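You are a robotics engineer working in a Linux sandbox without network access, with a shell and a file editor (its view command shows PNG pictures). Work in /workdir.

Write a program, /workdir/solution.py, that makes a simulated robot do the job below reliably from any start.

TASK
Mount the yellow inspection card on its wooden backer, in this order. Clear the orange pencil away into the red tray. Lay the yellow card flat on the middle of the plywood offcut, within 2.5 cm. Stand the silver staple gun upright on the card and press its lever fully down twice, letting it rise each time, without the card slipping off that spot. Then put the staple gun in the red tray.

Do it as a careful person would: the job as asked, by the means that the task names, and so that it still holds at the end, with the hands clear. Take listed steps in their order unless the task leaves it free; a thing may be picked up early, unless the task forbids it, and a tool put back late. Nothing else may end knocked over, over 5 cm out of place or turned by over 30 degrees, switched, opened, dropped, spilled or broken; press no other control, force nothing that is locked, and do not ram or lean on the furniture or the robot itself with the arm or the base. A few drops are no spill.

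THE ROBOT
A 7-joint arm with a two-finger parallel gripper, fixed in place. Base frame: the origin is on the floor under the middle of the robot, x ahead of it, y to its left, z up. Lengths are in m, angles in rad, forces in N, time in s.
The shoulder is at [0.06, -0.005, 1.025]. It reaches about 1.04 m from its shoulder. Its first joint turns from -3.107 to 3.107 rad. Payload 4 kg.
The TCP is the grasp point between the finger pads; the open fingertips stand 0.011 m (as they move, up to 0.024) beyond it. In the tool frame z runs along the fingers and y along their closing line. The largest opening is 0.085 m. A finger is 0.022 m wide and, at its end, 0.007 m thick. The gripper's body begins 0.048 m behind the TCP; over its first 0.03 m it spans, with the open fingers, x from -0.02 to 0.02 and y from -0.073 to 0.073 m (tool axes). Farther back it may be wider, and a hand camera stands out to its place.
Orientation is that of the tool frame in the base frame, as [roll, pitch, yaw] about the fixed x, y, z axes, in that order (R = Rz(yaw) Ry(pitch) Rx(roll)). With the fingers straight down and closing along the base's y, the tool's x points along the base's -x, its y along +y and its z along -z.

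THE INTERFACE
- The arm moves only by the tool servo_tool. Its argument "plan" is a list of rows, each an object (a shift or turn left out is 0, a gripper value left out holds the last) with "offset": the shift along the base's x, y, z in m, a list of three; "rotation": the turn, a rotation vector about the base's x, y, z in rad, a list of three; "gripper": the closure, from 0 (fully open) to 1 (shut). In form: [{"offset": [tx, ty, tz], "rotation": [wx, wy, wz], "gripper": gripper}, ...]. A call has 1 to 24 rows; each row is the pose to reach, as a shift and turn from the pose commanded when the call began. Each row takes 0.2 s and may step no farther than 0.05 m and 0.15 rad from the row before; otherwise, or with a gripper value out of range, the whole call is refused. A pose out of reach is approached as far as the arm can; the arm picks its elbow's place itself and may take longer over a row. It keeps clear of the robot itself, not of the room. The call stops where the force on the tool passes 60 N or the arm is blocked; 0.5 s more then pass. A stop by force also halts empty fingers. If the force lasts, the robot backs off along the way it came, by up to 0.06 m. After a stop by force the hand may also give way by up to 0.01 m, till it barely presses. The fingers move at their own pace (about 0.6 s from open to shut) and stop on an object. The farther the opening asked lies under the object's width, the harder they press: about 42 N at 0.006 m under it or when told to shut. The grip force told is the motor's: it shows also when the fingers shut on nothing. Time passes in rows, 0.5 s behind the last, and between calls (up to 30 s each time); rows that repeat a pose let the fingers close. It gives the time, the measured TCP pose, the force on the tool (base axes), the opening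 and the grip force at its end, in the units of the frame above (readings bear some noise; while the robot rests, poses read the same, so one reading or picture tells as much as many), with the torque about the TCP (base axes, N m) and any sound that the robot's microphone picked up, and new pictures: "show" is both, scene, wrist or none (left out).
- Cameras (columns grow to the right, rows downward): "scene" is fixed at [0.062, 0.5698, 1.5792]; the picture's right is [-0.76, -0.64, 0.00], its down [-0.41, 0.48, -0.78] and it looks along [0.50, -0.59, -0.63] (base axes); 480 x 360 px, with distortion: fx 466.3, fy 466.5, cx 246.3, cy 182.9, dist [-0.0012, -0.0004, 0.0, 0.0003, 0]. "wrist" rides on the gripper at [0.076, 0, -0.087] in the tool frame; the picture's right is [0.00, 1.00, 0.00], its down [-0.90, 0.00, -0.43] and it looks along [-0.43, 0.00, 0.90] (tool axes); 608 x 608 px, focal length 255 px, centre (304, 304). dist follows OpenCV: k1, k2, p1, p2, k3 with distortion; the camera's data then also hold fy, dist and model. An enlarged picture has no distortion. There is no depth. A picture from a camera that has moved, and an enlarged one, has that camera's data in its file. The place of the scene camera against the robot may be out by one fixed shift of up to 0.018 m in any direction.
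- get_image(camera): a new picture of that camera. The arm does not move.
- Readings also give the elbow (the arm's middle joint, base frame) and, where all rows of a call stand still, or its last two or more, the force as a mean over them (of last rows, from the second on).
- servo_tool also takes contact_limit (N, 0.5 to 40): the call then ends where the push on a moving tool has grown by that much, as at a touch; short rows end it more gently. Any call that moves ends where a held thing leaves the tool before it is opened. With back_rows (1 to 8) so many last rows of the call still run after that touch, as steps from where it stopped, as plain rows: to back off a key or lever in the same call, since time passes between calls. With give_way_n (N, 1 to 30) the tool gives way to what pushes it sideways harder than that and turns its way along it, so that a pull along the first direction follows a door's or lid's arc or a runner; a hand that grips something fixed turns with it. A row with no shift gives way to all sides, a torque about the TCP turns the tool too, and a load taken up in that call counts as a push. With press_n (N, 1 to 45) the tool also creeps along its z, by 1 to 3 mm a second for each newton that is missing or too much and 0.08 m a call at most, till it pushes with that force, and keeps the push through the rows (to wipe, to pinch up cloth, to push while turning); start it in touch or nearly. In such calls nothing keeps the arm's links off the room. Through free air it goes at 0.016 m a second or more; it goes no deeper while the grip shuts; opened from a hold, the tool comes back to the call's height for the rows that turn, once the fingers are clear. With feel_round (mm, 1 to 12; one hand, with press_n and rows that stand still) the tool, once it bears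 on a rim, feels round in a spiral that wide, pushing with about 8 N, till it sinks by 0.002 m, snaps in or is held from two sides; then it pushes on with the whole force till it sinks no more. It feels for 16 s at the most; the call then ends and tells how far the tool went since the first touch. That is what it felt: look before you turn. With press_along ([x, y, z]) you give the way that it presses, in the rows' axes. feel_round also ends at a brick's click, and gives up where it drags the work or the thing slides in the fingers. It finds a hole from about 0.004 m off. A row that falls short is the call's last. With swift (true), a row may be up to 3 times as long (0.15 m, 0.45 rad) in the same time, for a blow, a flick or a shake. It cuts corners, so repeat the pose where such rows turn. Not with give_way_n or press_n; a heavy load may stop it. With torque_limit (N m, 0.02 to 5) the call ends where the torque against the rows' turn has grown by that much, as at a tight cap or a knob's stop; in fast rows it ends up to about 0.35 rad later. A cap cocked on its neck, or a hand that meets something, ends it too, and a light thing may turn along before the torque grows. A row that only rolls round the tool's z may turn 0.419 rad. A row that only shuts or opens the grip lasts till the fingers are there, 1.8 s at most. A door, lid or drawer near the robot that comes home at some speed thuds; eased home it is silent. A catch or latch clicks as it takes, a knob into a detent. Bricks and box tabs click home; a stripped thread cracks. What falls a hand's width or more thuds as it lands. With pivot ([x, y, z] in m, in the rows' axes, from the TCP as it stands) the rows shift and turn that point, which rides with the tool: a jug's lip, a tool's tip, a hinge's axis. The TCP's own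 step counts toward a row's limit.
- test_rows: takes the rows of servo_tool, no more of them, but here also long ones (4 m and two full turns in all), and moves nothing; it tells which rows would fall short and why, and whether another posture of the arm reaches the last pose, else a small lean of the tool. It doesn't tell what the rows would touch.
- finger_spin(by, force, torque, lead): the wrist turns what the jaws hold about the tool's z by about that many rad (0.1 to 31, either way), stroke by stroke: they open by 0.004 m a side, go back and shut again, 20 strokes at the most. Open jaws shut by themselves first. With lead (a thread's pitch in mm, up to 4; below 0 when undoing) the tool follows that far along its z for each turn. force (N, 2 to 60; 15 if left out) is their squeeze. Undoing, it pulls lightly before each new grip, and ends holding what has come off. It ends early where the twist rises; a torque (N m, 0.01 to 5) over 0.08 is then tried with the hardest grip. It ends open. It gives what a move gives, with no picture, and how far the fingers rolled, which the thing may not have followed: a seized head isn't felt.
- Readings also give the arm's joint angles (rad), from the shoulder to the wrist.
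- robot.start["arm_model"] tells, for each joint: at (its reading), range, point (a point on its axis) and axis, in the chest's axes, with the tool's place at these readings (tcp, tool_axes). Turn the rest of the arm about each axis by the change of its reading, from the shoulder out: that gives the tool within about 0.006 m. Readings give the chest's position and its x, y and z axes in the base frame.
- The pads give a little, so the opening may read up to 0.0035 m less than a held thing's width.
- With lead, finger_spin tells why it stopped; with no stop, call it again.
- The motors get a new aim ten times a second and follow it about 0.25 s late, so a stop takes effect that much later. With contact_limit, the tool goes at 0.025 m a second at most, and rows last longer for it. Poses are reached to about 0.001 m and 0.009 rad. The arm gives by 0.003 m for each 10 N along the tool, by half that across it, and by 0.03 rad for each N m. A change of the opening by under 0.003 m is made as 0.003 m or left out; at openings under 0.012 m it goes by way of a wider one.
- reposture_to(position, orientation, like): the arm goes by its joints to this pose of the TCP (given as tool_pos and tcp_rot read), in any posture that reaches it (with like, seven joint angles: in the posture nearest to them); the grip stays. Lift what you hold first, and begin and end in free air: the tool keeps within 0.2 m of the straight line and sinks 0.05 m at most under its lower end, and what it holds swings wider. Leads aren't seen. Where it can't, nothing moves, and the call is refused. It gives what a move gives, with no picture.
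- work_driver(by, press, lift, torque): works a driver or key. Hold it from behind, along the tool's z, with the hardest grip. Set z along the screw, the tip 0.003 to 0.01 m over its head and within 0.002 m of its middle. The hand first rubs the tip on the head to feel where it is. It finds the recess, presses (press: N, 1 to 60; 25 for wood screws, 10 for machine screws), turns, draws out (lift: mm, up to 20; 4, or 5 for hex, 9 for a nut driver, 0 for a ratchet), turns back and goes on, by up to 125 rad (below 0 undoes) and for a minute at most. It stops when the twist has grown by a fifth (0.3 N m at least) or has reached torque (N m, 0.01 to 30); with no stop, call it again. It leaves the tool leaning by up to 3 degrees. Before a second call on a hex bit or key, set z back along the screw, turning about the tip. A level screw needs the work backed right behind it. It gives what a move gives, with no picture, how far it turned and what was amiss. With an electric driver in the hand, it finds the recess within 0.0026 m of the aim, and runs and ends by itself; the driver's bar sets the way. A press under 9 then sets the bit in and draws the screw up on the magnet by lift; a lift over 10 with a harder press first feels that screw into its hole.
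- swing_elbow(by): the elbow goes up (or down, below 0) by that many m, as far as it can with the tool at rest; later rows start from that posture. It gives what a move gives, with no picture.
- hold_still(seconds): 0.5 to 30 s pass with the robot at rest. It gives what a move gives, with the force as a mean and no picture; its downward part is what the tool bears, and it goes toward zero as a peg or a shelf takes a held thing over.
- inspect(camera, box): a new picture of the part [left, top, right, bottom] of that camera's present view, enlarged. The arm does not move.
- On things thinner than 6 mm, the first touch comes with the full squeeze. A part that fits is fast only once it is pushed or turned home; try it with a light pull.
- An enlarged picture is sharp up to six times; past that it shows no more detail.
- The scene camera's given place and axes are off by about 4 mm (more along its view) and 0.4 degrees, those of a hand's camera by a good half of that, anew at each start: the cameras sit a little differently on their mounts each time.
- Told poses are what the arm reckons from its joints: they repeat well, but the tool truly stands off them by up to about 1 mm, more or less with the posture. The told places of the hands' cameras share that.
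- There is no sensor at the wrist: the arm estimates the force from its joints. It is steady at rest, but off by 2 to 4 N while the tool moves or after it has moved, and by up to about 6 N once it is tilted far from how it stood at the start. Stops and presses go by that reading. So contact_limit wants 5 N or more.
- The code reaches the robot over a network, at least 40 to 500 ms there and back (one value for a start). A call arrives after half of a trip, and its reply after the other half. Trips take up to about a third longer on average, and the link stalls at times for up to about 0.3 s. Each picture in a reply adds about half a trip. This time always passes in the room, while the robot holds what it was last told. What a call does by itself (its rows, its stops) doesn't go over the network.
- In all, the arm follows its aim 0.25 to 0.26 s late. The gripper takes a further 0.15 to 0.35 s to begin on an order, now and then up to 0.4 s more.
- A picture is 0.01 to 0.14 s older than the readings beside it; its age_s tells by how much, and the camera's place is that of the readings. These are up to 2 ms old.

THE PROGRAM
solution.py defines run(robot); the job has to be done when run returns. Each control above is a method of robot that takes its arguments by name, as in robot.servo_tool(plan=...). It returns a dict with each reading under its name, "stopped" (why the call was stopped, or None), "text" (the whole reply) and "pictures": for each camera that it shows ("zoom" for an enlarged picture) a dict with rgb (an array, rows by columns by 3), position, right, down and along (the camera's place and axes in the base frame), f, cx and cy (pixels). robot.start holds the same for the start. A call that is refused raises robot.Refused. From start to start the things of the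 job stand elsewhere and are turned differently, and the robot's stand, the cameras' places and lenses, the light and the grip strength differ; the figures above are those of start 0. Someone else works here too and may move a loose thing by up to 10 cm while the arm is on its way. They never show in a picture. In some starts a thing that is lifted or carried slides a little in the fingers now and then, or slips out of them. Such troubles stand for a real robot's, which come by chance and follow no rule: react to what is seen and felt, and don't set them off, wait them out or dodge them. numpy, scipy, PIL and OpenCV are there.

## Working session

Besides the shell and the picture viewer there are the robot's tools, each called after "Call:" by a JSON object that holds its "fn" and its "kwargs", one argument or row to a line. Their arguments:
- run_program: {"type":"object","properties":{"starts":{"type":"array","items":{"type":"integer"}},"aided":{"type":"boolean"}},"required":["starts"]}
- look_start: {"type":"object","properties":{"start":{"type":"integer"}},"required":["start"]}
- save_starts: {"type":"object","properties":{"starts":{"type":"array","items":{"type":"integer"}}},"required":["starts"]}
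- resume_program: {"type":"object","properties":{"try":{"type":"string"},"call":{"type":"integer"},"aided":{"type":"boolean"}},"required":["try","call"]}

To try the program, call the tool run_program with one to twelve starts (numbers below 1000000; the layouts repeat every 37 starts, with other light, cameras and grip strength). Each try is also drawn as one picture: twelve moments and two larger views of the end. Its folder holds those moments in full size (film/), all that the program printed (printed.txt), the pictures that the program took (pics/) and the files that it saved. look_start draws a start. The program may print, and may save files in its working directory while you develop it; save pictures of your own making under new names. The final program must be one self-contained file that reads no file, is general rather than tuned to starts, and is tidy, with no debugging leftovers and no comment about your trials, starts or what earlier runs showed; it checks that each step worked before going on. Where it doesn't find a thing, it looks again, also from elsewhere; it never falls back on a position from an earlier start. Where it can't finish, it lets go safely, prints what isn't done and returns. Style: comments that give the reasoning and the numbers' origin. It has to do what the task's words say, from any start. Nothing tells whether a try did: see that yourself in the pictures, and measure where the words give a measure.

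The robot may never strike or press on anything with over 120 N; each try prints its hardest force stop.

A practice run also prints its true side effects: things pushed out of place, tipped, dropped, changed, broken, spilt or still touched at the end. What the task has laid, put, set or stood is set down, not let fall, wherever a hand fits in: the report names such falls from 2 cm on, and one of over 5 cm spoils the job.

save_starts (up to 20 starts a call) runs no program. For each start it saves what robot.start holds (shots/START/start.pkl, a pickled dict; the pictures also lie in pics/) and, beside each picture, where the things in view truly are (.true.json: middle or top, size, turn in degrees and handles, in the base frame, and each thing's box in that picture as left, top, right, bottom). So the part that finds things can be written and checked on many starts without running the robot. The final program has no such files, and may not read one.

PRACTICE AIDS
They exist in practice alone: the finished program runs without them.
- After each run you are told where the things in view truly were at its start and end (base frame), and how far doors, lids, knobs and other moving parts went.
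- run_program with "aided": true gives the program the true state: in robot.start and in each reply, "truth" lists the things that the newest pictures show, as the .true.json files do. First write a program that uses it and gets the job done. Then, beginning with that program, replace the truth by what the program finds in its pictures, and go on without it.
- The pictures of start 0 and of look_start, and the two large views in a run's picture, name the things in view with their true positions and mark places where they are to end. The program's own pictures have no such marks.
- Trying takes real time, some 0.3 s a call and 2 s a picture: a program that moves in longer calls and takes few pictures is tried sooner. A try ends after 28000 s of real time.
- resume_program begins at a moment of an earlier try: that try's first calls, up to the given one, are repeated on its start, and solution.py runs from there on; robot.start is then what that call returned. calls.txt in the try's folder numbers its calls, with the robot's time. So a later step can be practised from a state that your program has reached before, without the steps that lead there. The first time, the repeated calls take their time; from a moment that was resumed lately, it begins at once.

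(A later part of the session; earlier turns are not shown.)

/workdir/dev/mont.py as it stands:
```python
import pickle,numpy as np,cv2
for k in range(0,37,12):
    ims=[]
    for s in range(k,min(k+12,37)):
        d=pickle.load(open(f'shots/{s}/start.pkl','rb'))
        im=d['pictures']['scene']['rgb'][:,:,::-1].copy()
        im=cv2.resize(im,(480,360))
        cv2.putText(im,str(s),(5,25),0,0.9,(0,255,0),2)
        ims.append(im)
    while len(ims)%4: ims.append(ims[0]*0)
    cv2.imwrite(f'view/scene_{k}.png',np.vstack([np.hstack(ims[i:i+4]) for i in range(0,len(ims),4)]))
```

Call:
{"fn": "run_program", "kwargs": {
  "starts": [22207,22209,22211,22213,22215,22217,22220,22223,22225,22228,22231,22235]
}}

```text
start 22207: the program ran to its end; ended at 441 s after 212 calls; force stops 0; side effects: none; picture: runs/053_start22207/film.png
truly, at the start (base frame, m): carpenter pencil middle [0.42, 0.019, 0.902], turned -90.0 degrees; punch list tray top [0.455, 0.315, 0.884], turned -149.0 degrees; inspection placard middle [0.787, -0.112, 0.881], turned 0.0 degrees; plywood offcut middle [0.42, 0.031, 0.889], turned -112.0 degrees; staple gun middle [0.581, -0.064, 0.93], turned -102.0 degrees; staple gun lever middle [0.583, -0.054, 1.003], turned to -0.0 degrees (shut 0.0, open 17.0); punch list tray middle [0.455, 0.315, 0.91], turned -149.0 degrees; impact driver direction switch middle [0.744, 0.099, 1.126], turned to 0.0 degrees (shut 0.0, open 50.0); impact driver middle [0.748, 0.12, 1.028], turned 80.0 degrees; impact driver chuck middle [0.759, 0.184, 1.088], turned to -0.0 degrees (shut 0.0, open 360.0); impact driver trigger middle [0.756, 0.166, 1.029], slid to -0.0 (shut 0.0, open 0.008)
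truly, at the end (base frame, m): carpenter pencil middle [0.462, 0.282, 0.888], turned -149.0 degrees; punch list tray top [0.455, 0.315, 0.884], turned -149.0 degrees; inspection placard middle [0.422, 0.032, 0.899], turned 45.0 degrees; plywood offcut middle [0.422, 0.031, 0.889], turned -113.0 degrees; staple gun middle [0.446, 0.332, 0.934], turned -149.0 degrees; staple gun lever middle [0.455, 0.337, 1.007], turned to -0.0 degrees (shut 0.0, open 17.0); punch list tray middle [0.455, 0.315, 0.91], turned -149.0 degrees; impact driver direction switch middle [0.744, 0.099, 1.126], turned to 0.0 degrees (shut 0.0, open 50.0); impact driver middle [0.748, 0.12, 1.028], turned 80.0 degrees; impact driver trigger middle [0.756, 0.166, 1.029], slid to -0.0 (shut 0.0, open 0.008); impact driver chuck middle [0.759, 0.184, 1.088], turned to -0.0 degrees (shut 0.0, open 360.0)
truly, parts that move: staple gun lever turns from 0 (shut) to 17 (open) degrees: -0 at the start, -0 to 17 on the way, -0 at the end; impact driver direction switch turns from 0 (shut) to 50 (open) degrees: 0 at the start, 0 to 0 on the way, 0 at the end; impact driver chuck turns from 0 (shut) to 360 (open) degrees: -0 at the start, -0 to -0 on the way, -0 at the end; impact driver trigger slides from 0 (shut) to 8 (open) mm: -0 at the start, -0 to -0 on the way, -0 at the end; cordless drill direction switch turns from 0 (shut) to 50 (open) degrees: -0 at the start, -0 to -0 on the way, -0 at the end; cordless drill chuck turns from 0 (shut) to 360 (open) degrees: 0 at the start, 0 to 0 on the way, 0 at the end; battery pack release button turns from 0 (shut) to 14 (open) degrees: -0 at the start, -0 to -0 on the way, -0 at the end; cordless drill trigger slides from 0 (shut) to 8 (open) mm: -0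 at the start, -0 to -0 on the way, -0 at the end
Done.

start 22209: the program ran to its end; ended at 419 s after 214 calls; force stops 0; side effects: none; picture: runs/053_start22209/film.png
truly, at the start (base frame, m): carpenter pencil middle [0.42, 0.019, 0.902], turned -90.0 degrees; punch list tray top [0.59, 0.3, 0.884], turned 0.0 degrees; inspection placard middle [0.891, -0.112, 0.881], turned 0.0 degrees; plywood offcut middle [0.42, 0.031, 0.889], turned -112.0 degrees; staple gun middle [0.599, 0.117, 0.93], turned -44.0 degrees; staple gun lever middle [0.592, 0.124, 1.003], turned to -0.0 degrees (shut 0.0, open 17.0)
truly, at the end (base frame, m): carpenter pencil middle [0.602, 0.329, 0.888], turned 1.0 degrees; punch list tray top [0.59, 0.3, 0.884], turned 0.0 degrees; inspection placard middle [0.421, 0.03, 0.899], turned 61.0 degrees; plywood offcut middle [0.422, 0.031, 0.889], turned -112.0 degrees; staple gun middle [0.589, 0.281, 0.934], turned 0.0 degrees; staple gun lever middle [0.579, 0.281, 1.007], turned to -0.0 degrees (shut 0.0, open 17.0); impact driver direction switch middle [0.744, 0.099, 1.126], turned to 0.0 degrees (shut 0.0, open 50.0); punch list tray middle [0.59, 0.3, 0.91], turned 0.0 degrees; impact driver middle [0.748, 0.12, 1.028], turned 80.0 degrees; impact driver chuck middle [0.759, 0.184, 1.088], turned to -0.0 degrees (shut 0.0, open 360.0); battery pack middle [0.75, 0.133, 0.909], turned 80.0 degrees
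truly, parts that move: staple gun lever turns from 0 (shut) to 17 (open) degrees: -0 at the start, -0 to 17 on the way, -0 at the end; impact driver direction switch turns from 0 (shut) to 50 (open) degrees: 0 at the start, 0 to 0 on the way, 0 at the end; impact driver chuck turns from 0 (shut) to 360 (open) degrees: -0 at the start, -0 to -0 on the way, -0 at the end; impact driver trigger slides from 0 (shut) to 8 (open) mm: -0 at the start, -0 to -0 on the way, -0 at the end; cordless drill direction switch turns from 0 (shut) to 50 (open) degrees: -0 at the start, -0 to -0 on the way, -0 at the end; cordless drill chuck turns from 0 (shut) to 360 (open) degrees: 0 at the start, 0 to 0 on the way, 0 at the end; cordless drill trigger slides from 0 (shut) to 8 (open) mm: -0 at the start, -0 to -0 on the way, -0 at the end; battery pack release button turns from 0 (shut) to 14 (open) degrees: -0 at the start, -0 to -0 on the way, -0 at the end
Done.

start 22211: the program ran to its end; ended at 387 s after 206 calls; force stops 0; side effects: none; picture: runs/053_start22211/film.png
truly, at the start (base frame, m): carpenter pencil middle [0.42, -0.031, 0.902], turned -90.0 degrees; punch list tray top [0.517, 0.296, 0.884], turned 175.0 degrees; inspection placard middle [0.729, -0.147, 0.881], turned 0.0 degrees; plywood offcut middle [0.42, -0.019, 0.889], turned -112.0 degrees; staple gun middle [0.612, -0.079, 0.93], turned -81.0 degrees; staple gun lever middle [0.61, -0.069, 1.003], turned to -0.0 degrees (shut 0.0, open 17.0); impact driver direction switch middle [0.744, 0.049, 1.126], turned to 0.0 degrees (shut 0.0, open 50.0); impact driver middle [0.748, 0.07, 1.028], turned 80.0 degrees; impact driver chuck middle [0.759, 0.134, 1.088], turned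 to -0.0 degrees (shut 0.0, open 360.0); impact driver trigger middle [0.756, 0.116, 1.029], slid to -0.0 (shut 0.0, open 0.008); punch list tray middle [0.517, 0.296, 0.91], turned 175.0 degrees
truly, at the end (base frame, m): carpenter pencil middle [0.526, 0.265, 0.888], turned -5.0 degrees; punch list tray top [0.517, 0.296, 0.884], turned 175.0 degrees; inspection placard middle [0.428, -0.013, 0.899], turned 54.0 degrees; plywood offcut middle [0.422, -0.019, 0.889], turned -113.0 degrees; staple gun middle [0.502, 0.306, 0.934], turned 175.0 degrees; staple gun lever middle [0.512, 0.305, 1.007], turned to -0.0 degrees (shut 0.0, open 17.0); impact driver direction switch middle [0.744, 0.049, 1.126], turned to 0.0 degrees (shut 0.0, open 50.0); impact driver middle [0.748, 0.07, 1.028], turned 80.0 degrees; punch list tray middle [0.517, 0.296, 0.91], turned 175.0 degrees; impact driver trigger middle [0.756, 0.116, 1.029], slid to -0.0 (shut 0.0, open 0.008); impact driver chuck middle [0.759, 0.134, 1.088], turned to -0.0 degrees (shut 0.0, open 360.0); battery pack middle [0.75, 0.083, 0.909], turned 80.0 degrees
truly, parts that move: staple gun lever turns from 0 (shut) to 17 (open) degrees: -0 at the start, -0 to 17 on the way, -0 at the end; impact driver direction switch turns from 0 (shut) to 50 (open) degrees: 0 at the start, 0 to 0 on the way, 0 at the end; impact driver chuck turns from 0 (shut) to 360 (open) degrees: -0 at the start, -0 to -0 on the way, -0 at the end; impact driver trigger slides from 0 (shut) to 8 (open) mm: -0 at the start, -0 to -0 on the way, -0 at the end; cordless drill chuck turns from 0 (shut) to 360 (open) degrees: 0 at the start, 0 to 0 on the way, 0 at the end; cordless drill direction switch turns from 0 (shut) to 50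 (open) degrees: -0 at the start, -0 to -0 on the way, -0 at the end; battery pack release button turns from 0 (shut) to 14 (open) degrees: -0 at the start, -0 to -0 on the way, -0 at the end; cordless drill trigger slides from 0 (shut) to 8 (open) mm: -0 at the start, -0 to -0 on the way, -0 at the end
Done.

start 22213: the program ran to its end; ended at 418 s after 207 calls; force stops 0; side effects: none; picture: runs/053_start22213/film.png
truly, at the start (base frame, m): carpenter pencil middle [0.42, -0.031, 0.902], turned -90.0 degrees; punch list tray top [0.59, 0.25, 0.884], turned 0.0 degrees; inspection placard middle [0.649, -0.136, 0.881], turned 0.0 degrees; plywood offcut middle [0.42, -0.019, 0.889], turned -112.0 degrees; staple gun middle [0.59, 0.03, 0.93], turned -90.0 degrees; staple gun lever middle [0.59, 0.04, 1.003], turned to -0.0 degrees (shut 0.0, open 17.0); punch list tray middle [0.59, 0.25, 0.91], turned 0.0 degrees; impact driver direction switch middle [0.744, 0.049, 1.126], turned to 0.0 degrees (shut 0.0, open 50.0); impact driver chuck middle [0.759, 0.134, 1.088], turned to -0.0 degrees (shut 0.0, open 360.0); impact driver middle [0.748, 0.07, 1.028], turned 80.0 degrees; impact driver trigger middle [0.756, 0.116, 1.029], slid to -0.0 (shut 0.0, open 0.008); cordless drill chuck middle [0.822, 0.071, 1.088], turned to 0.0 degrees (shut 0.0, open 360.0); battery pack release button middle [0.76, 0.142, 0.921], turned to -0.0 degrees (shut 0.0, open 14.0); battery pack middle [0.75, 0.083, 0.909], turned 80.0 degrees
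truly, at the end (base frame, m): carpenter pencil middle [0.575, 0.276, 0.888], turned -180.0 degrees; punch list tray top [0.59, 0.25, 0.884], turned 0.0 degrees; inspection placard middle [0.422, -0.018, 0.899], turned 46.0 degrees; plywood offcut middle [0.422, -0.019, 0.889], turned -113.0 degrees; staple gun middle [0.59, 0.22, 0.934], turned 0.0 degrees; staple gun lever middle [0.58, 0.22, 1.007], turned to -0.0 degrees (shut 0.0, open 17.0); impact driver direction switch middle [0.744, 0.049, 1.126], turned to 0.0 degrees (shut 0.0, open 50.0); punch list tray middle [0.59, 0.25, 0.91], turned 0.0 degrees; impact driver middle [0.748, 0.07, 1.028], turned 80.0 degrees; impact driver chuck middle [0.759, 0.134, 1.088], turned to -0.0 degrees (shut 0.0, open 360.0); battery pack middle [0.75, 0.083, 0.909], turned 80.0 degrees; cordless drill chuck middle [0.822, 0.071, 1.088], turned to 0.0 degrees (shut 0.0, open 360.0)
truly, parts that move: staple gun lever turns from 0 (shut) to 17 (open) degrees: -0 at the start, -0 to 17 on the way, -0 at the end; impact driver direction switch turns from 0 (shut) to 50 (open) degrees: 0 at the start, 0 to 0 on the way, 0 at the end; impact driver chuck turns from 0 (shut) to 360 (open) degrees: -0 at the start, -0 to -0 on the way, -0 at the end; impact driver trigger slides from 0 (shut) to 8 (open) mm: -0 at the start, -0 to -0 on the way, -0 at the end; cordless drill chuck turns from 0 (shut) to 360 (open) degrees: 0 at the start, 0 to 0 on the way, 0 at the end; battery pack release button turns from 0 (shut) to 14 (open) degrees: -0 at the start, -0 to -0 on the way, -0 at the end; cordless drill direction switch turns from 0 (shut) to 50 (open) degrees: -0 at the start, -0 to -0 on the way, -0 at the end; end cabinet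 top drawer slides from 0 (shut) to 400 (open) mm: 0 at the start, 0 to 0 on the way, 0 at the end
Done.

start 22215: the program ran to its end; ended at 468 s after 216 calls; force stops 0; side effects: none; picture: runs/053_start22215/film.png
truly, at the start (base frame, m): carpenter pencil middle [0.42, -0.031, 0.902], turned -90.0 degrees; punch list tray top [0.612, 0.284, 0.884], turned 175.0 degrees; inspection placard middle [0.658, -0.152, 0.881], turned 0.0 degrees; plywood offcut middle [0.42, -0.019, 0.889], turned -112.0 degrees; staple gun middle [0.603, -0.002, 0.93], turned 63.0 degrees; staple gun lever middle [0.598, -0.011, 1.003], turned to -0.0 degrees (shut 0.0, open 17.0)
truly, at the end (base frame, m): carpenter pencil middle [0.621, 0.252, 0.888], turned -6.0 degrees; inspection placard middle [0.422, -0.019, 0.899], turned 53.0 degrees; plywood offcut middle [0.422, -0.019, 0.889], turned -112.0 degrees; staple gun middle [0.624, 0.294, 0.934], turned -6.0 degrees; staple gun lever middle [0.614, 0.295, 1.007], turned to -0.0 degrees (shut 0.0, open 17.0); impact driver direction switch middle [0.744, 0.049, 1.126], turned to 0.0 degrees (shut 0.0, open 50.0); impact driver middle [0.748, 0.07, 1.028], turned 80.0 degrees; impact driver trigger middle [0.756, 0.116, 1.029], slid to -0.0 (shut 0.0, open 0.008); impact driver chuck middle [0.759, 0.134, 1.088], turned to -0.0 degrees (shut 0.0, open 360.0)
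truly, parts that move: staple gun lever turns from 0 (shut) to 17 (open) degrees: -0 at the start, -0 to 17 on the way, -0 at the end; impact driver direction switch turns from 0 (shut) to 50 (open) degrees: 0 at the start, 0 to 0 on the way, 0 at the end; impact driver chuck turns from 0 (shut) to 360 (open) degrees: -0 at the start, -0 to -0 on the way, -0 at the end; impact driver trigger slides from 0 (shut) to 8 (open) mm: -0 at the start, -0 to -0 on the way, -0 at the end; cordless drill chuck turns from 0 (shut) to 360 (open) degrees: 0 at the start, 0 to 0 on the way, 0 at the end; cordless drill direction switch turns from 0 (shut) to 50 (open) degrees: -0 at the start, -0 to -0 on the way, -0 at the end; battery pack release button turns from 0 (shut) to 14 (open) degrees: -0 at the start, -0 to -0 on the way, -0 at the end; cordless drill trigger slides from 0 (shut) to 8 (open) mm: -0 at the start, -0 to -0 on the way, -0 at the end
Done.

start 22217: the program ran to its end; ended at 426 s after 195 calls; force stops 0; side effects: none; picture: runs/053_start22217/film.png
truly, at the start (base frame, m): carpenter pencil middle [0.47, 0.019, 0.902], turned -90.0 degrees; punch list tray top [0.481, 0.336, 0.884], turned 1.0 degrees; inspection placard middle [0.754, -0.098, 0.881], turned 0.0 degrees; plywood offcut middle [0.47, 0.031, 0.889], turned -112.0 degrees; staple gun middle [0.62, 0.126, 0.93], turned -88.0 degrees; staple gun lever middle [0.62, 0.136, 1.003], turned to -0.0 degrees (shut 0.0, open 17.0)
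truly, at the end (base frame, m): carpenter pencil middle [0.468, 0.367, 0.888], turned -178.0 degrees; punch list tray top [0.481, 0.336, 0.884], turned 1.0 degrees; inspection placard middle [0.478, 0.035, 0.899], turned 54.0 degrees; plywood offcut middle [0.472, 0.031, 0.889], turned -113.0 degrees; staple gun middle [0.482, 0.317, 0.934], turned 1.0 degrees; staple gun lever middle [0.472, 0.317, 1.007], turned to -0.0 degrees (shut 0.0, open 17.0); punch list tray middle [0.481, 0.336, 0.91], turned 1.0 degrees; impact driver direction switch middle [0.794, 0.099, 1.126], turned to 0.0 degrees (shut 0.0, open 50.0); impact driver middle [0.798, 0.12, 1.028], turned 80.0 degrees; impact driver trigger middle [0.806, 0.166, 1.029], slid to -0.0 (shut 0.0, open 0.008); impact driver chuck middle [0.809, 0.184, 1.088], turned to -0.0 degrees (shut 0.0, open 360.0); battery pack middle [0.8, 0.133, 0.909], turned 80.0 degrees
truly, parts that move: staple gun lever turns from 0 (shut) to 17 (open) degrees: -0 at the start, -0 to 17 on the way, -0 at the end; impact driver direction switch turns from 0 (shut) to 50 (open) degrees: 0 at the start, 0 to 0 on the way, 0 at the end; impact driver chuck turns from 0 (shut) to 360 (open) degrees: -0 at the start, -0 to -0 on the way, -0 at the end; impact driver trigger slides from 0 (shut) to 8 (open) mm: -0 at the start, -0 to -0 on the way, -0 at the end; cordless drill chuck turns from 0 (shut) to 360 (open) degrees: 0 at the start, 0 to 0 on the way, 0 at the end; cordless drill direction switch turns from 0 (shut) to 50 (open) degrees: -0 at the start, -0 to -0 on the way, -0 at the end; battery pack release button turns from 0 (shut) to 14 (open) degrees: -0 at the start, -0 to -0 on the way, -0 at the end; cordless drill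 trigger slides from 0 (shut) to 8 (open) mm: -0 at the start, -0 to -0 on the way, -0 at the end
Done.

start 22220: the program ran to its end; ended at 492 s after 206 calls; force stops 0; side effects: none; picture: runs/053_start22220/film.png
truly, at the start (base frame, m): carpenter pencil middle [0.47, -0.031, 0.902], turned -90.0 degrees; punch list tray top [0.535, 0.268, 0.884], turned 168.0 degrees; inspection placard middle [0.817, -0.155, 0.881], turned 0.0 degrees; plywood offcut middle [0.47, -0.019, 0.889], turned -112.0 degrees; staple gun middle [0.626, -0.017, 0.93], turned -86.0 degrees; staple gun lever middle [0.625, -0.007, 1.003], turned to -0.0 degrees (shut 0.0, open 17.0); punch list tray middle [0.535, 0.268, 0.91], turned 168.0 degrees
truly, at the end (base frame, m): carpenter pencil middle [0.552, 0.292, 0.888], turned -12.0 degrees; punch list tray top [0.535, 0.268, 0.884], turned 168.0 degrees; inspection placard middle [0.472, -0.019, 0.899], turned 52.0 degrees; plywood offcut middle [0.472, -0.019, 0.889], turned -113.0 degrees; staple gun middle [0.528, 0.239, 0.934], turned -12.0 degrees; staple gun lever middle [0.518, 0.241, 1.007], turned to -0.0 degrees (shut 0.0, open 17.0); punch list tray middle [0.535, 0.268, 0.91], turned 168.0 degrees; impact driver direction switch middle [0.794, 0.049, 1.126], turned to 0.0 degrees (shut 0.0, open 50.0); impact driver middle [0.798, 0.07, 1.028], turned 80.0 degrees; impact driver trigger middle [0.806, 0.116, 1.029], slid to -0.0 (shut 0.0, open 0.008); impact driver chuck middle [0.809, 0.134, 1.088], turned to -0.0 degrees (shut 0.0, open 360.0); battery pack middle [0.8, 0.083, 0.909], turned 80.0 degrees
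truly, parts that move: staple gun lever turns from 0 (shut) to 17 (open) degrees: -0 at the start, -0 to 17 on the way, -0 at the end; impact driver direction switch turns from 0 (shut) to 50 (open) degrees: 0 at the start, 0 to 0 on the way, 0 at the end; impact driver chuck turns from 0 (shut) to 360 (open) degrees: -0 at the start, -0 to -0 on the way, -0 at the end; cordless drill direction switch turns from 0 (shut) to 50 (open) degrees: -0 at the start, -0 to -0 on the way, -0 at the end; cordless drill chuck turns from 0 (shut) to 360 (open) degrees: 0 at the start, 0 to 0 on the way, 0 at the end; impact driver trigger slides from 0 (shut) to 8 (open) mm: -0 at the start, -0 to -0 on the way, -0 at the end; cordless drill trigger slides from 0 (shut) to 8 (open) mm: -0 at the start, -0 to -0 on the way, -0 at the end; battery pack release button turns from 0 (shut) to 14 (open) degrees: -0 at the start, -0 to -0 on the way, -0 at the end
Done.

start 22223: the program ran to its end; ended at 452 s after 213 calls; force stops 0; side effects: none; picture: runs/053_start22223/film.png
truly, at the start (base frame, m): carpenter pencil middle [0.47, -0.081, 0.902], turned -90.0 degrees; punch list tray top [0.709, 0.241, 0.884], turned 179.0 degrees; inspection placard middle [0.81, -0.196, 0.881], turned 0.0 degrees; plywood offcut middle [0.47, -0.069, 0.889], turned -112.0 degrees; staple gun middle [0.621, -0.038, 0.93], turned 103.0 degrees; staple gun lever middle [0.623, -0.048, 1.003], turned to -0.0 degrees (shut 0.0, open 17.0)
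truly, at the end (base frame, m): inspection placard middle [0.473, -0.07, 0.899], turned 47.0 degrees; plywood offcut middle [0.472, -0.069, 0.889], turned -112.0 degrees; staple gun middle [0.701, 0.255, 0.934], turned -3.0 degrees; staple gun lever middle [0.691, 0.255, 1.007], turned to -0.0 degrees (shut 0.0, open 17.0); impact driver direction switch middle [0.794, -0.001, 1.126], turned to 0.0 degrees (shut 0.0, open 50.0); impact driver middle [0.798, 0.02, 1.028], turned 80.0 degrees; impact driver trigger middle [0.806, 0.066, 1.029], slid to -0.0 (shut 0.0, open 0.008); impact driver chuck middle [0.809, 0.084, 1.088], turned to -0.0 degrees (shut 0.0, open 360.0); battery pack middle [0.8, 0.033, 0.909], turned 80.0 degrees
truly, parts that move: staple gun lever turns from 0 (shut) to 17 (open) degrees: -0 at the start, -0 to 17 on the way, -0 at the end; impact driver direction switch turns from 0 (shut) to 50 (open) degrees: 0 at the start, 0 to 0 on the way, 0 at the end; impact driver chuck turns from 0 (shut) to 360 (open) degrees: -0 at the start, -0 to -0 on the way, -0 at the end; impact driver trigger slides from 0 (shut) to 8 (open) mm: -0 at the start, -0 to -0 on the way, -0 at the end; cordless drill chuck turns from 0 (shut) to 360 (open) degrees: 0 at the start, 0 to 0 on the way, 0 at the end; battery pack release button turns from 0 (shut) to 14 (open) degrees: -0 at the start, -0 to -0 on the way, -0 at the end; cordless drill trigger slides from 0 (shut) to 8 (open) mm: -0 at the start, -0 to -0 on the way, -0 at the end; cordless drill direction switch turns from 0 (shut) to 50 (open) degrees: -0 at the start, -0 to -0 on the way, -0 at the end
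Done.

start 22225: the program ran to its end; ended at 399 s after 200 calls; force stops 0; side effects: none; picture: runs/053_start22225/film.png
truly, at the start (base frame, m): carpenter pencil middle [0.42, -0.031, 0.902], turned -90.0 degrees; punch list tray top [0.592, 0.28, 0.884], turned -15.0 degrees; inspection placard middle [0.707, -0.083, 0.881], turned 0.0 degrees; plywood offcut middle [0.42, -0.019, 0.889], turned -112.0 degrees; staple gun middle [0.59, 0.03, 0.93], turned -90.0 degrees; staple gun lever middle [0.59, 0.04, 1.003], turned to -0.0 degrees (shut 0.0, open 17.0)
truly, at the end (base frame, m): carpenter pencil middle [0.571, 0.254, 0.888], turned 165.0 degrees; punch list tray top [0.592, 0.28, 0.884], turned -15.0 degrees; inspection placard middle [0.428, -0.013, 0.899], turned 46.0 degrees; plywood offcut middle [0.422, -0.019, 0.889], turned -113.0 degrees; staple gun middle [0.596, 0.29, 0.934], turned -15.0 degrees; staple gun lever middle [0.586, 0.292, 1.007], turned to -0.0 degrees (shut 0.0, open 17.0); impact driver direction switch middle [0.744, 0.049, 1.126], turned to 0.0 degrees (shut 0.0, open 50.0); impact driver middle [0.748, 0.07, 1.028], turned 80.0 degrees; punch list tray middle [0.592, 0.28, 0.91], turned -15.0 degrees; impact driver trigger middle [0.756, 0.116, 1.029], slid to -0.0 (shut 0.0, open 0.008); impact driver chuck middle [0.759, 0.134, 1.088], turned to -0.0 degrees (shut 0.0, open 360.0); battery pack middle [0.75, 0.083, 0.909], turned 80.0 degrees; battery pack release button middle [0.76, 0.142, 0.921], turned to -0.0 degrees (shut 0.0, open 14.0)
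truly, parts that move: staple gun lever turns from 0 (shut) to 17 (open) degrees: -0 at the start, -0 to 17 on the way, -0 at the end; impact driver direction switch turns from 0 (shut) to 50 (open) degrees: 0 at the start, 0 to 0 on the way, 0 at the end; impact driver chuck turns from 0 (shut) to 360 (open) degrees: -0 at the start, -0 to -0 on the way, -0 at the end; impact driver trigger slides from 0 (shut) to 8 (open) mm: -0 at the start, -0 to -0 on the way, -0 at the end; cordless drill chuck turns from 0 (shut) to 360 (open) degrees: 0 at the start, 0 to 0 on the way, 0 at the end; cordless drill direction switch turns from 0 (shut) to 50 (open) degrees: -0 at the start, -0 to -0 on the way, -0 at the end; battery pack release button turns from 0 (shut) to 14 (open) degrees: -0 at the start, -0 to -0 on the way, -0 at the end; cordless drill trigger slides from 0 (shut) to 8 (open) mm: -0 at the start, -0 to -0 on the way, -0 at the end
Done.

start 22228: the program ran to its end; ended at 411 s after 194 calls; force stops 0; side effects: none; picture: runs/053_start22228/film.png
truly, at the start (base frame, m): carpenter pencil middle [0.42, -0.031, 0.902], turned -90.0 degrees; punch list tray top [0.513, 0.258, 0.884], turned -165.0 degrees; inspection placard middle [0.818, -0.138, 0.881], turned 0.0 degrees; plywood offcut middle [0.42, -0.019, 0.889], turned -112.0 degrees; staple gun middle [0.579, -0.124, 0.93], turned -94.0 degrees; staple gun lever middle [0.58, -0.114, 1.003], turned to -0.0 degrees (shut 0.0, open 17.0)
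truly, at the end (base frame, m): carpenter pencil middle [0.535, 0.232, 0.888], turned 15.0 degrees; punch list tray top [0.513, 0.258, 0.884], turned -165.0 degrees; inspection placard middle [0.429, -0.017, 0.899], turned 46.0 degrees; plywood offcut middle [0.422, -0.019, 0.889], turned -113.0 degrees; staple gun middle [0.508, 0.278, 0.934], turned -165.0 degrees; staple gun lever middle [0.518, 0.281, 1.007], turned to -0.0 degrees (shut 0.0, open 17.0); punch list tray middle [0.513, 0.258, 0.91], turned -165.0 degrees; impact driver direction switch middle [0.744, 0.049, 1.126], turned to 0.0 degrees (shut 0.0, open 50.0); impact driver middle [0.748, 0.07, 1.028], turned 80.0 degrees; impact driver chuck middle [0.759, 0.134, 1.088], turned to -0.0 degrees (shut 0.0, open 360.0); battery pack middle [0.75, 0.083, 0.909], turned 80.0 degrees
truly, parts that move: staple gun lever turns from 0 (shut) to 17 (open) degrees: -0 at the start, -0 to 17 on the way, -0 at the end; impact driver direction switch turns from 0 (shut) to 50 (open) degrees: 0 at the start, 0 to 0 on the way, 0 at the end; impact driver chuck turns from 0 (shut) to 360 (open) degrees: -0 at the start, -0 to -0 on the way, -0 at the end; cordless drill chuck turns from 0 (shut) to 360 (open) degrees: 0 at the start, 0 to 0 on the way, 0 at the end; impact driver trigger slides from 0 (shut) to 8 (open) mm: -0 at the start, -0 to -0 on the way, -0 at the end; cordless drill direction switch turns from 0 (shut) to 50 (open) degrees: -0 at the start, -0 to -0 on the way, -0 at the end; battery pack release button turns from 0 (shut) to 14 (open) degrees: -0 at the start, -0 to -0 on the way, -0 at the end; cordless drill trigger slides from 0 (shut) to 8 (open) mm: -0 at the start, -0 to -0 on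 the way, -0 at the end
Done.

start 22231: the program ran to its end; ended at 447 s after 233 calls; force stops 0; side effects: none; picture: runs/053_start22231/film.png
truly, at the start (base frame, m): carpenter pencil middle [0.42, -0.081, 0.902], turned -90.0 degrees; punch list tray top [0.657, 0.218, 0.884], turned 6.0 degrees; inspection placard middle [0.66, -0.19, 0.881], turned 0.0 degrees; plywood offcut middle [0.42, -0.069, 0.889], turned -112.0 degrees; staple gun middle [0.632, -0.008, 0.93], turned 111.0 degrees; staple gun lever middle [0.636, -0.017, 1.003], turned to -0.0 degrees (shut 0.0, open 17.0)
truly, at the end (base frame, m): carpenter pencil middle [0.65, 0.184, 0.888], turned -174.0 degrees; punch list tray top [0.657, 0.218, 0.884], turned 6.0 degrees; inspection placard middle [0.423, -0.069, 0.899], turned 46.0 degrees; plywood offcut middle [0.422, -0.069, 0.889], turned -112.0 degrees; staple gun middle [0.656, 0.227, 0.934], turned -174.0 degrees; staple gun lever middle [0.666, 0.228, 1.007], turned to -0.0 degrees (shut 0.0, open 17.0); impact driver direction switch middle [0.744, -0.001, 1.126], turned to 0.0 degrees (shut 0.0, open 50.0); impact driver middle [0.748, 0.02, 1.028], turned 80.0 degrees; impact driver chuck middle [0.759, 0.084, 1.088], turned to -0.0 degrees (shut 0.0, open 360.0); battery pack middle [0.75, 0.033, 0.909], turned 80.0 degrees
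truly, parts that move: staple gun lever turns from 0 (shut) to 17 (open) degrees: -0 at the start, -0 to 17 on the way, -0 at the end; impact driver direction switch turns from 0 (shut) to 50 (open) degrees: 0 at the start, 0 to 0 on the way, 0 at the end; impact driver chuck turns from 0 (shut) to 360 (open) degrees: -0 at the start, -0 to -0 on the way, -0 at the end; impact driver trigger slides from 0 (shut) to 8 (open) mm: -0 at the start, -0 to -0 on the way, -0 at the end; cordless drill chuck turns from 0 (shut) to 360 (open) degrees: 0 at the start, 0 to 0 on the way, 0 at the end; cordless drill direction switch turns from 0 (shut) to 50 (open) degrees: -0 at the start, -0 to -0 on the way, -0 at the end; cordless drill trigger slides from 0 (shut) to 8 (open) mm: -0 at the start, -0 to -0 on the way, -0 at the end; battery pack release button turns from 0 (shut) to 14 (open) degrees: -0 at the start, -0 to -0 on the way, -0 at the end
Setback: the card was moved. Looking again.
Done.

start 22235: the program ran to its end; ended at 412 s after 212 calls; force stops 0; side effects: none; picture: runs/053_start22235/film.png
truly, at the start (base frame, m): carpenter pencil middle [0.42, -0.081, 0.902], turned -90.0 degrees; inspection placard middle [0.684, -0.196, 0.881], turned 0.0 degrees; plywood offcut middle [0.42, -0.069, 0.889], turned -112.0 degrees; staple gun middle [0.59, -0.027, 0.93], turned -71.0 degrees; staple gun lever middle [0.587, -0.018, 1.003], turned to -0.0 degrees (shut 0.0, open 17.0); impact driver direction switch middle [0.744, -0.001, 1.126], turned to 0.0 degrees (shut 0.0, open 50.0); punch list tray middle [0.57, 0.226, 0.91], turned -12.0 degrees; impact driver middle [0.748, 0.02, 1.028], turned 80.0 degrees
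truly, at the end (base frame, m): carpenter pencil middle [0.553, 0.201, 0.888], turned 168.0 degrees; punch list tray top [0.57, 0.226, 0.884], turned -12.0 degrees; inspection placard middle [0.421, -0.068, 0.899], turned 46.0 degrees; plywood offcut middle [0.422, -0.069, 0.889], turned -113.0 degrees; staple gun middle [0.57, 0.236, 0.934], turned -12.0 degrees; staple gun lever middle [0.56, 0.238, 1.007], turned to -0.0 degrees (shut 0.0, open 17.0); impact driver direction switch middle [0.744, -0.001, 1.126], turned to 0.0 degrees (shut 0.0, open 50.0); punch list tray middle [0.57, 0.226, 0.91], turned -12.0 degrees; impact driver middle [0.748, 0.02, 1.028], turned 80.0 degrees; battery pack middle [0.75, 0.033, 0.909], turned 80.0 degrees
truly, parts that move: staple gun lever turns from 0 (shut) to 17 (open) degrees: -0 at the start, -0 to 17 on the way, -0 at the end; impact driver direction switch turns from 0 (shut) to 50 (open) degrees: 0 at the start, 0 to 0 on the way, 0 at the end; impact driver chuck turns from 0 (shut) to 360 (open) degrees: -0 at the start, -0 to -0 on the way, -0 at the end; impact driver trigger slides from 0 (shut) to 8 (open) mm: -0 at the start, -0 to -0 on the way, -0 at the end; cordless drill chuck turns from 0 (shut) to 360 (open) degrees: 0 at the start, 0 to 0 on the way, 0 at the end; cordless drill direction switch turns from 0 (shut) to 50 (open) degrees: -0 at the start, -0 to -0 on the way, -0 at the end; cordless drill trigger slides from 0 (shut) to 8 (open) mm: -0 at the start, -0 to -0 on the way, -0 at the end; battery pack release button turns from 0 (shut) to 14 (open) degrees: -0 at the start, -0 to -0 on the way, -0 at the end
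Done.
```

```bash
cd /workdir && cmp solution.py /tmp/final_053.py && echo same && wc -l solution.py && cat /tmp/mont.py && ls -d */ | head -30 && ls tries 2>/dev/null | tail -15
```

```text
same
1947 solution.py
import sys,glob
from PIL import Image, ImageDraw
runs=sys.argv[2:]
W=320
im=Image.new('RGB',(W*4,W*len(runs)))
for r,run in enumerate(runs):
    fs=sorted(glob.glob(f'runs/{run}/pics/*_wrist.png'))[-4:]
    for c,f in enumerate(fs):
        p=Image.open(f).convert('RGB').resize((W,W),Image.LANCZOS)
        ImageDraw.Draw(p).text((4,4),run+' '+f.split('/')[-1],fill=(255,255,0))
        im.paste(p,(c*W,r*W))
im.save(sys.argv[1])
__pycache__/
dev/
pics/
runs/
shots/
src/
start0/
view/
```

```bash
cd /workdir && python3 /tmp/mont.py /tmp/m.png 053_start22223 && ls runs/053_start22223 runs/053_start22223/film && cat runs/053_start22223/printed.txt
```

```text
runs/053_start22223:
calls.txt
film
film.png
pics
printed.txt
solution.py

runs/053_start22223/film:
00_0s.png
01_30s.png
02_55s.png
03_82s.png
04_101s.png
05_133s.png
06_162s.png
07_206s.png
08_246s.png
09_310s.png
10_368s.png
11_452s.png
Done.
```

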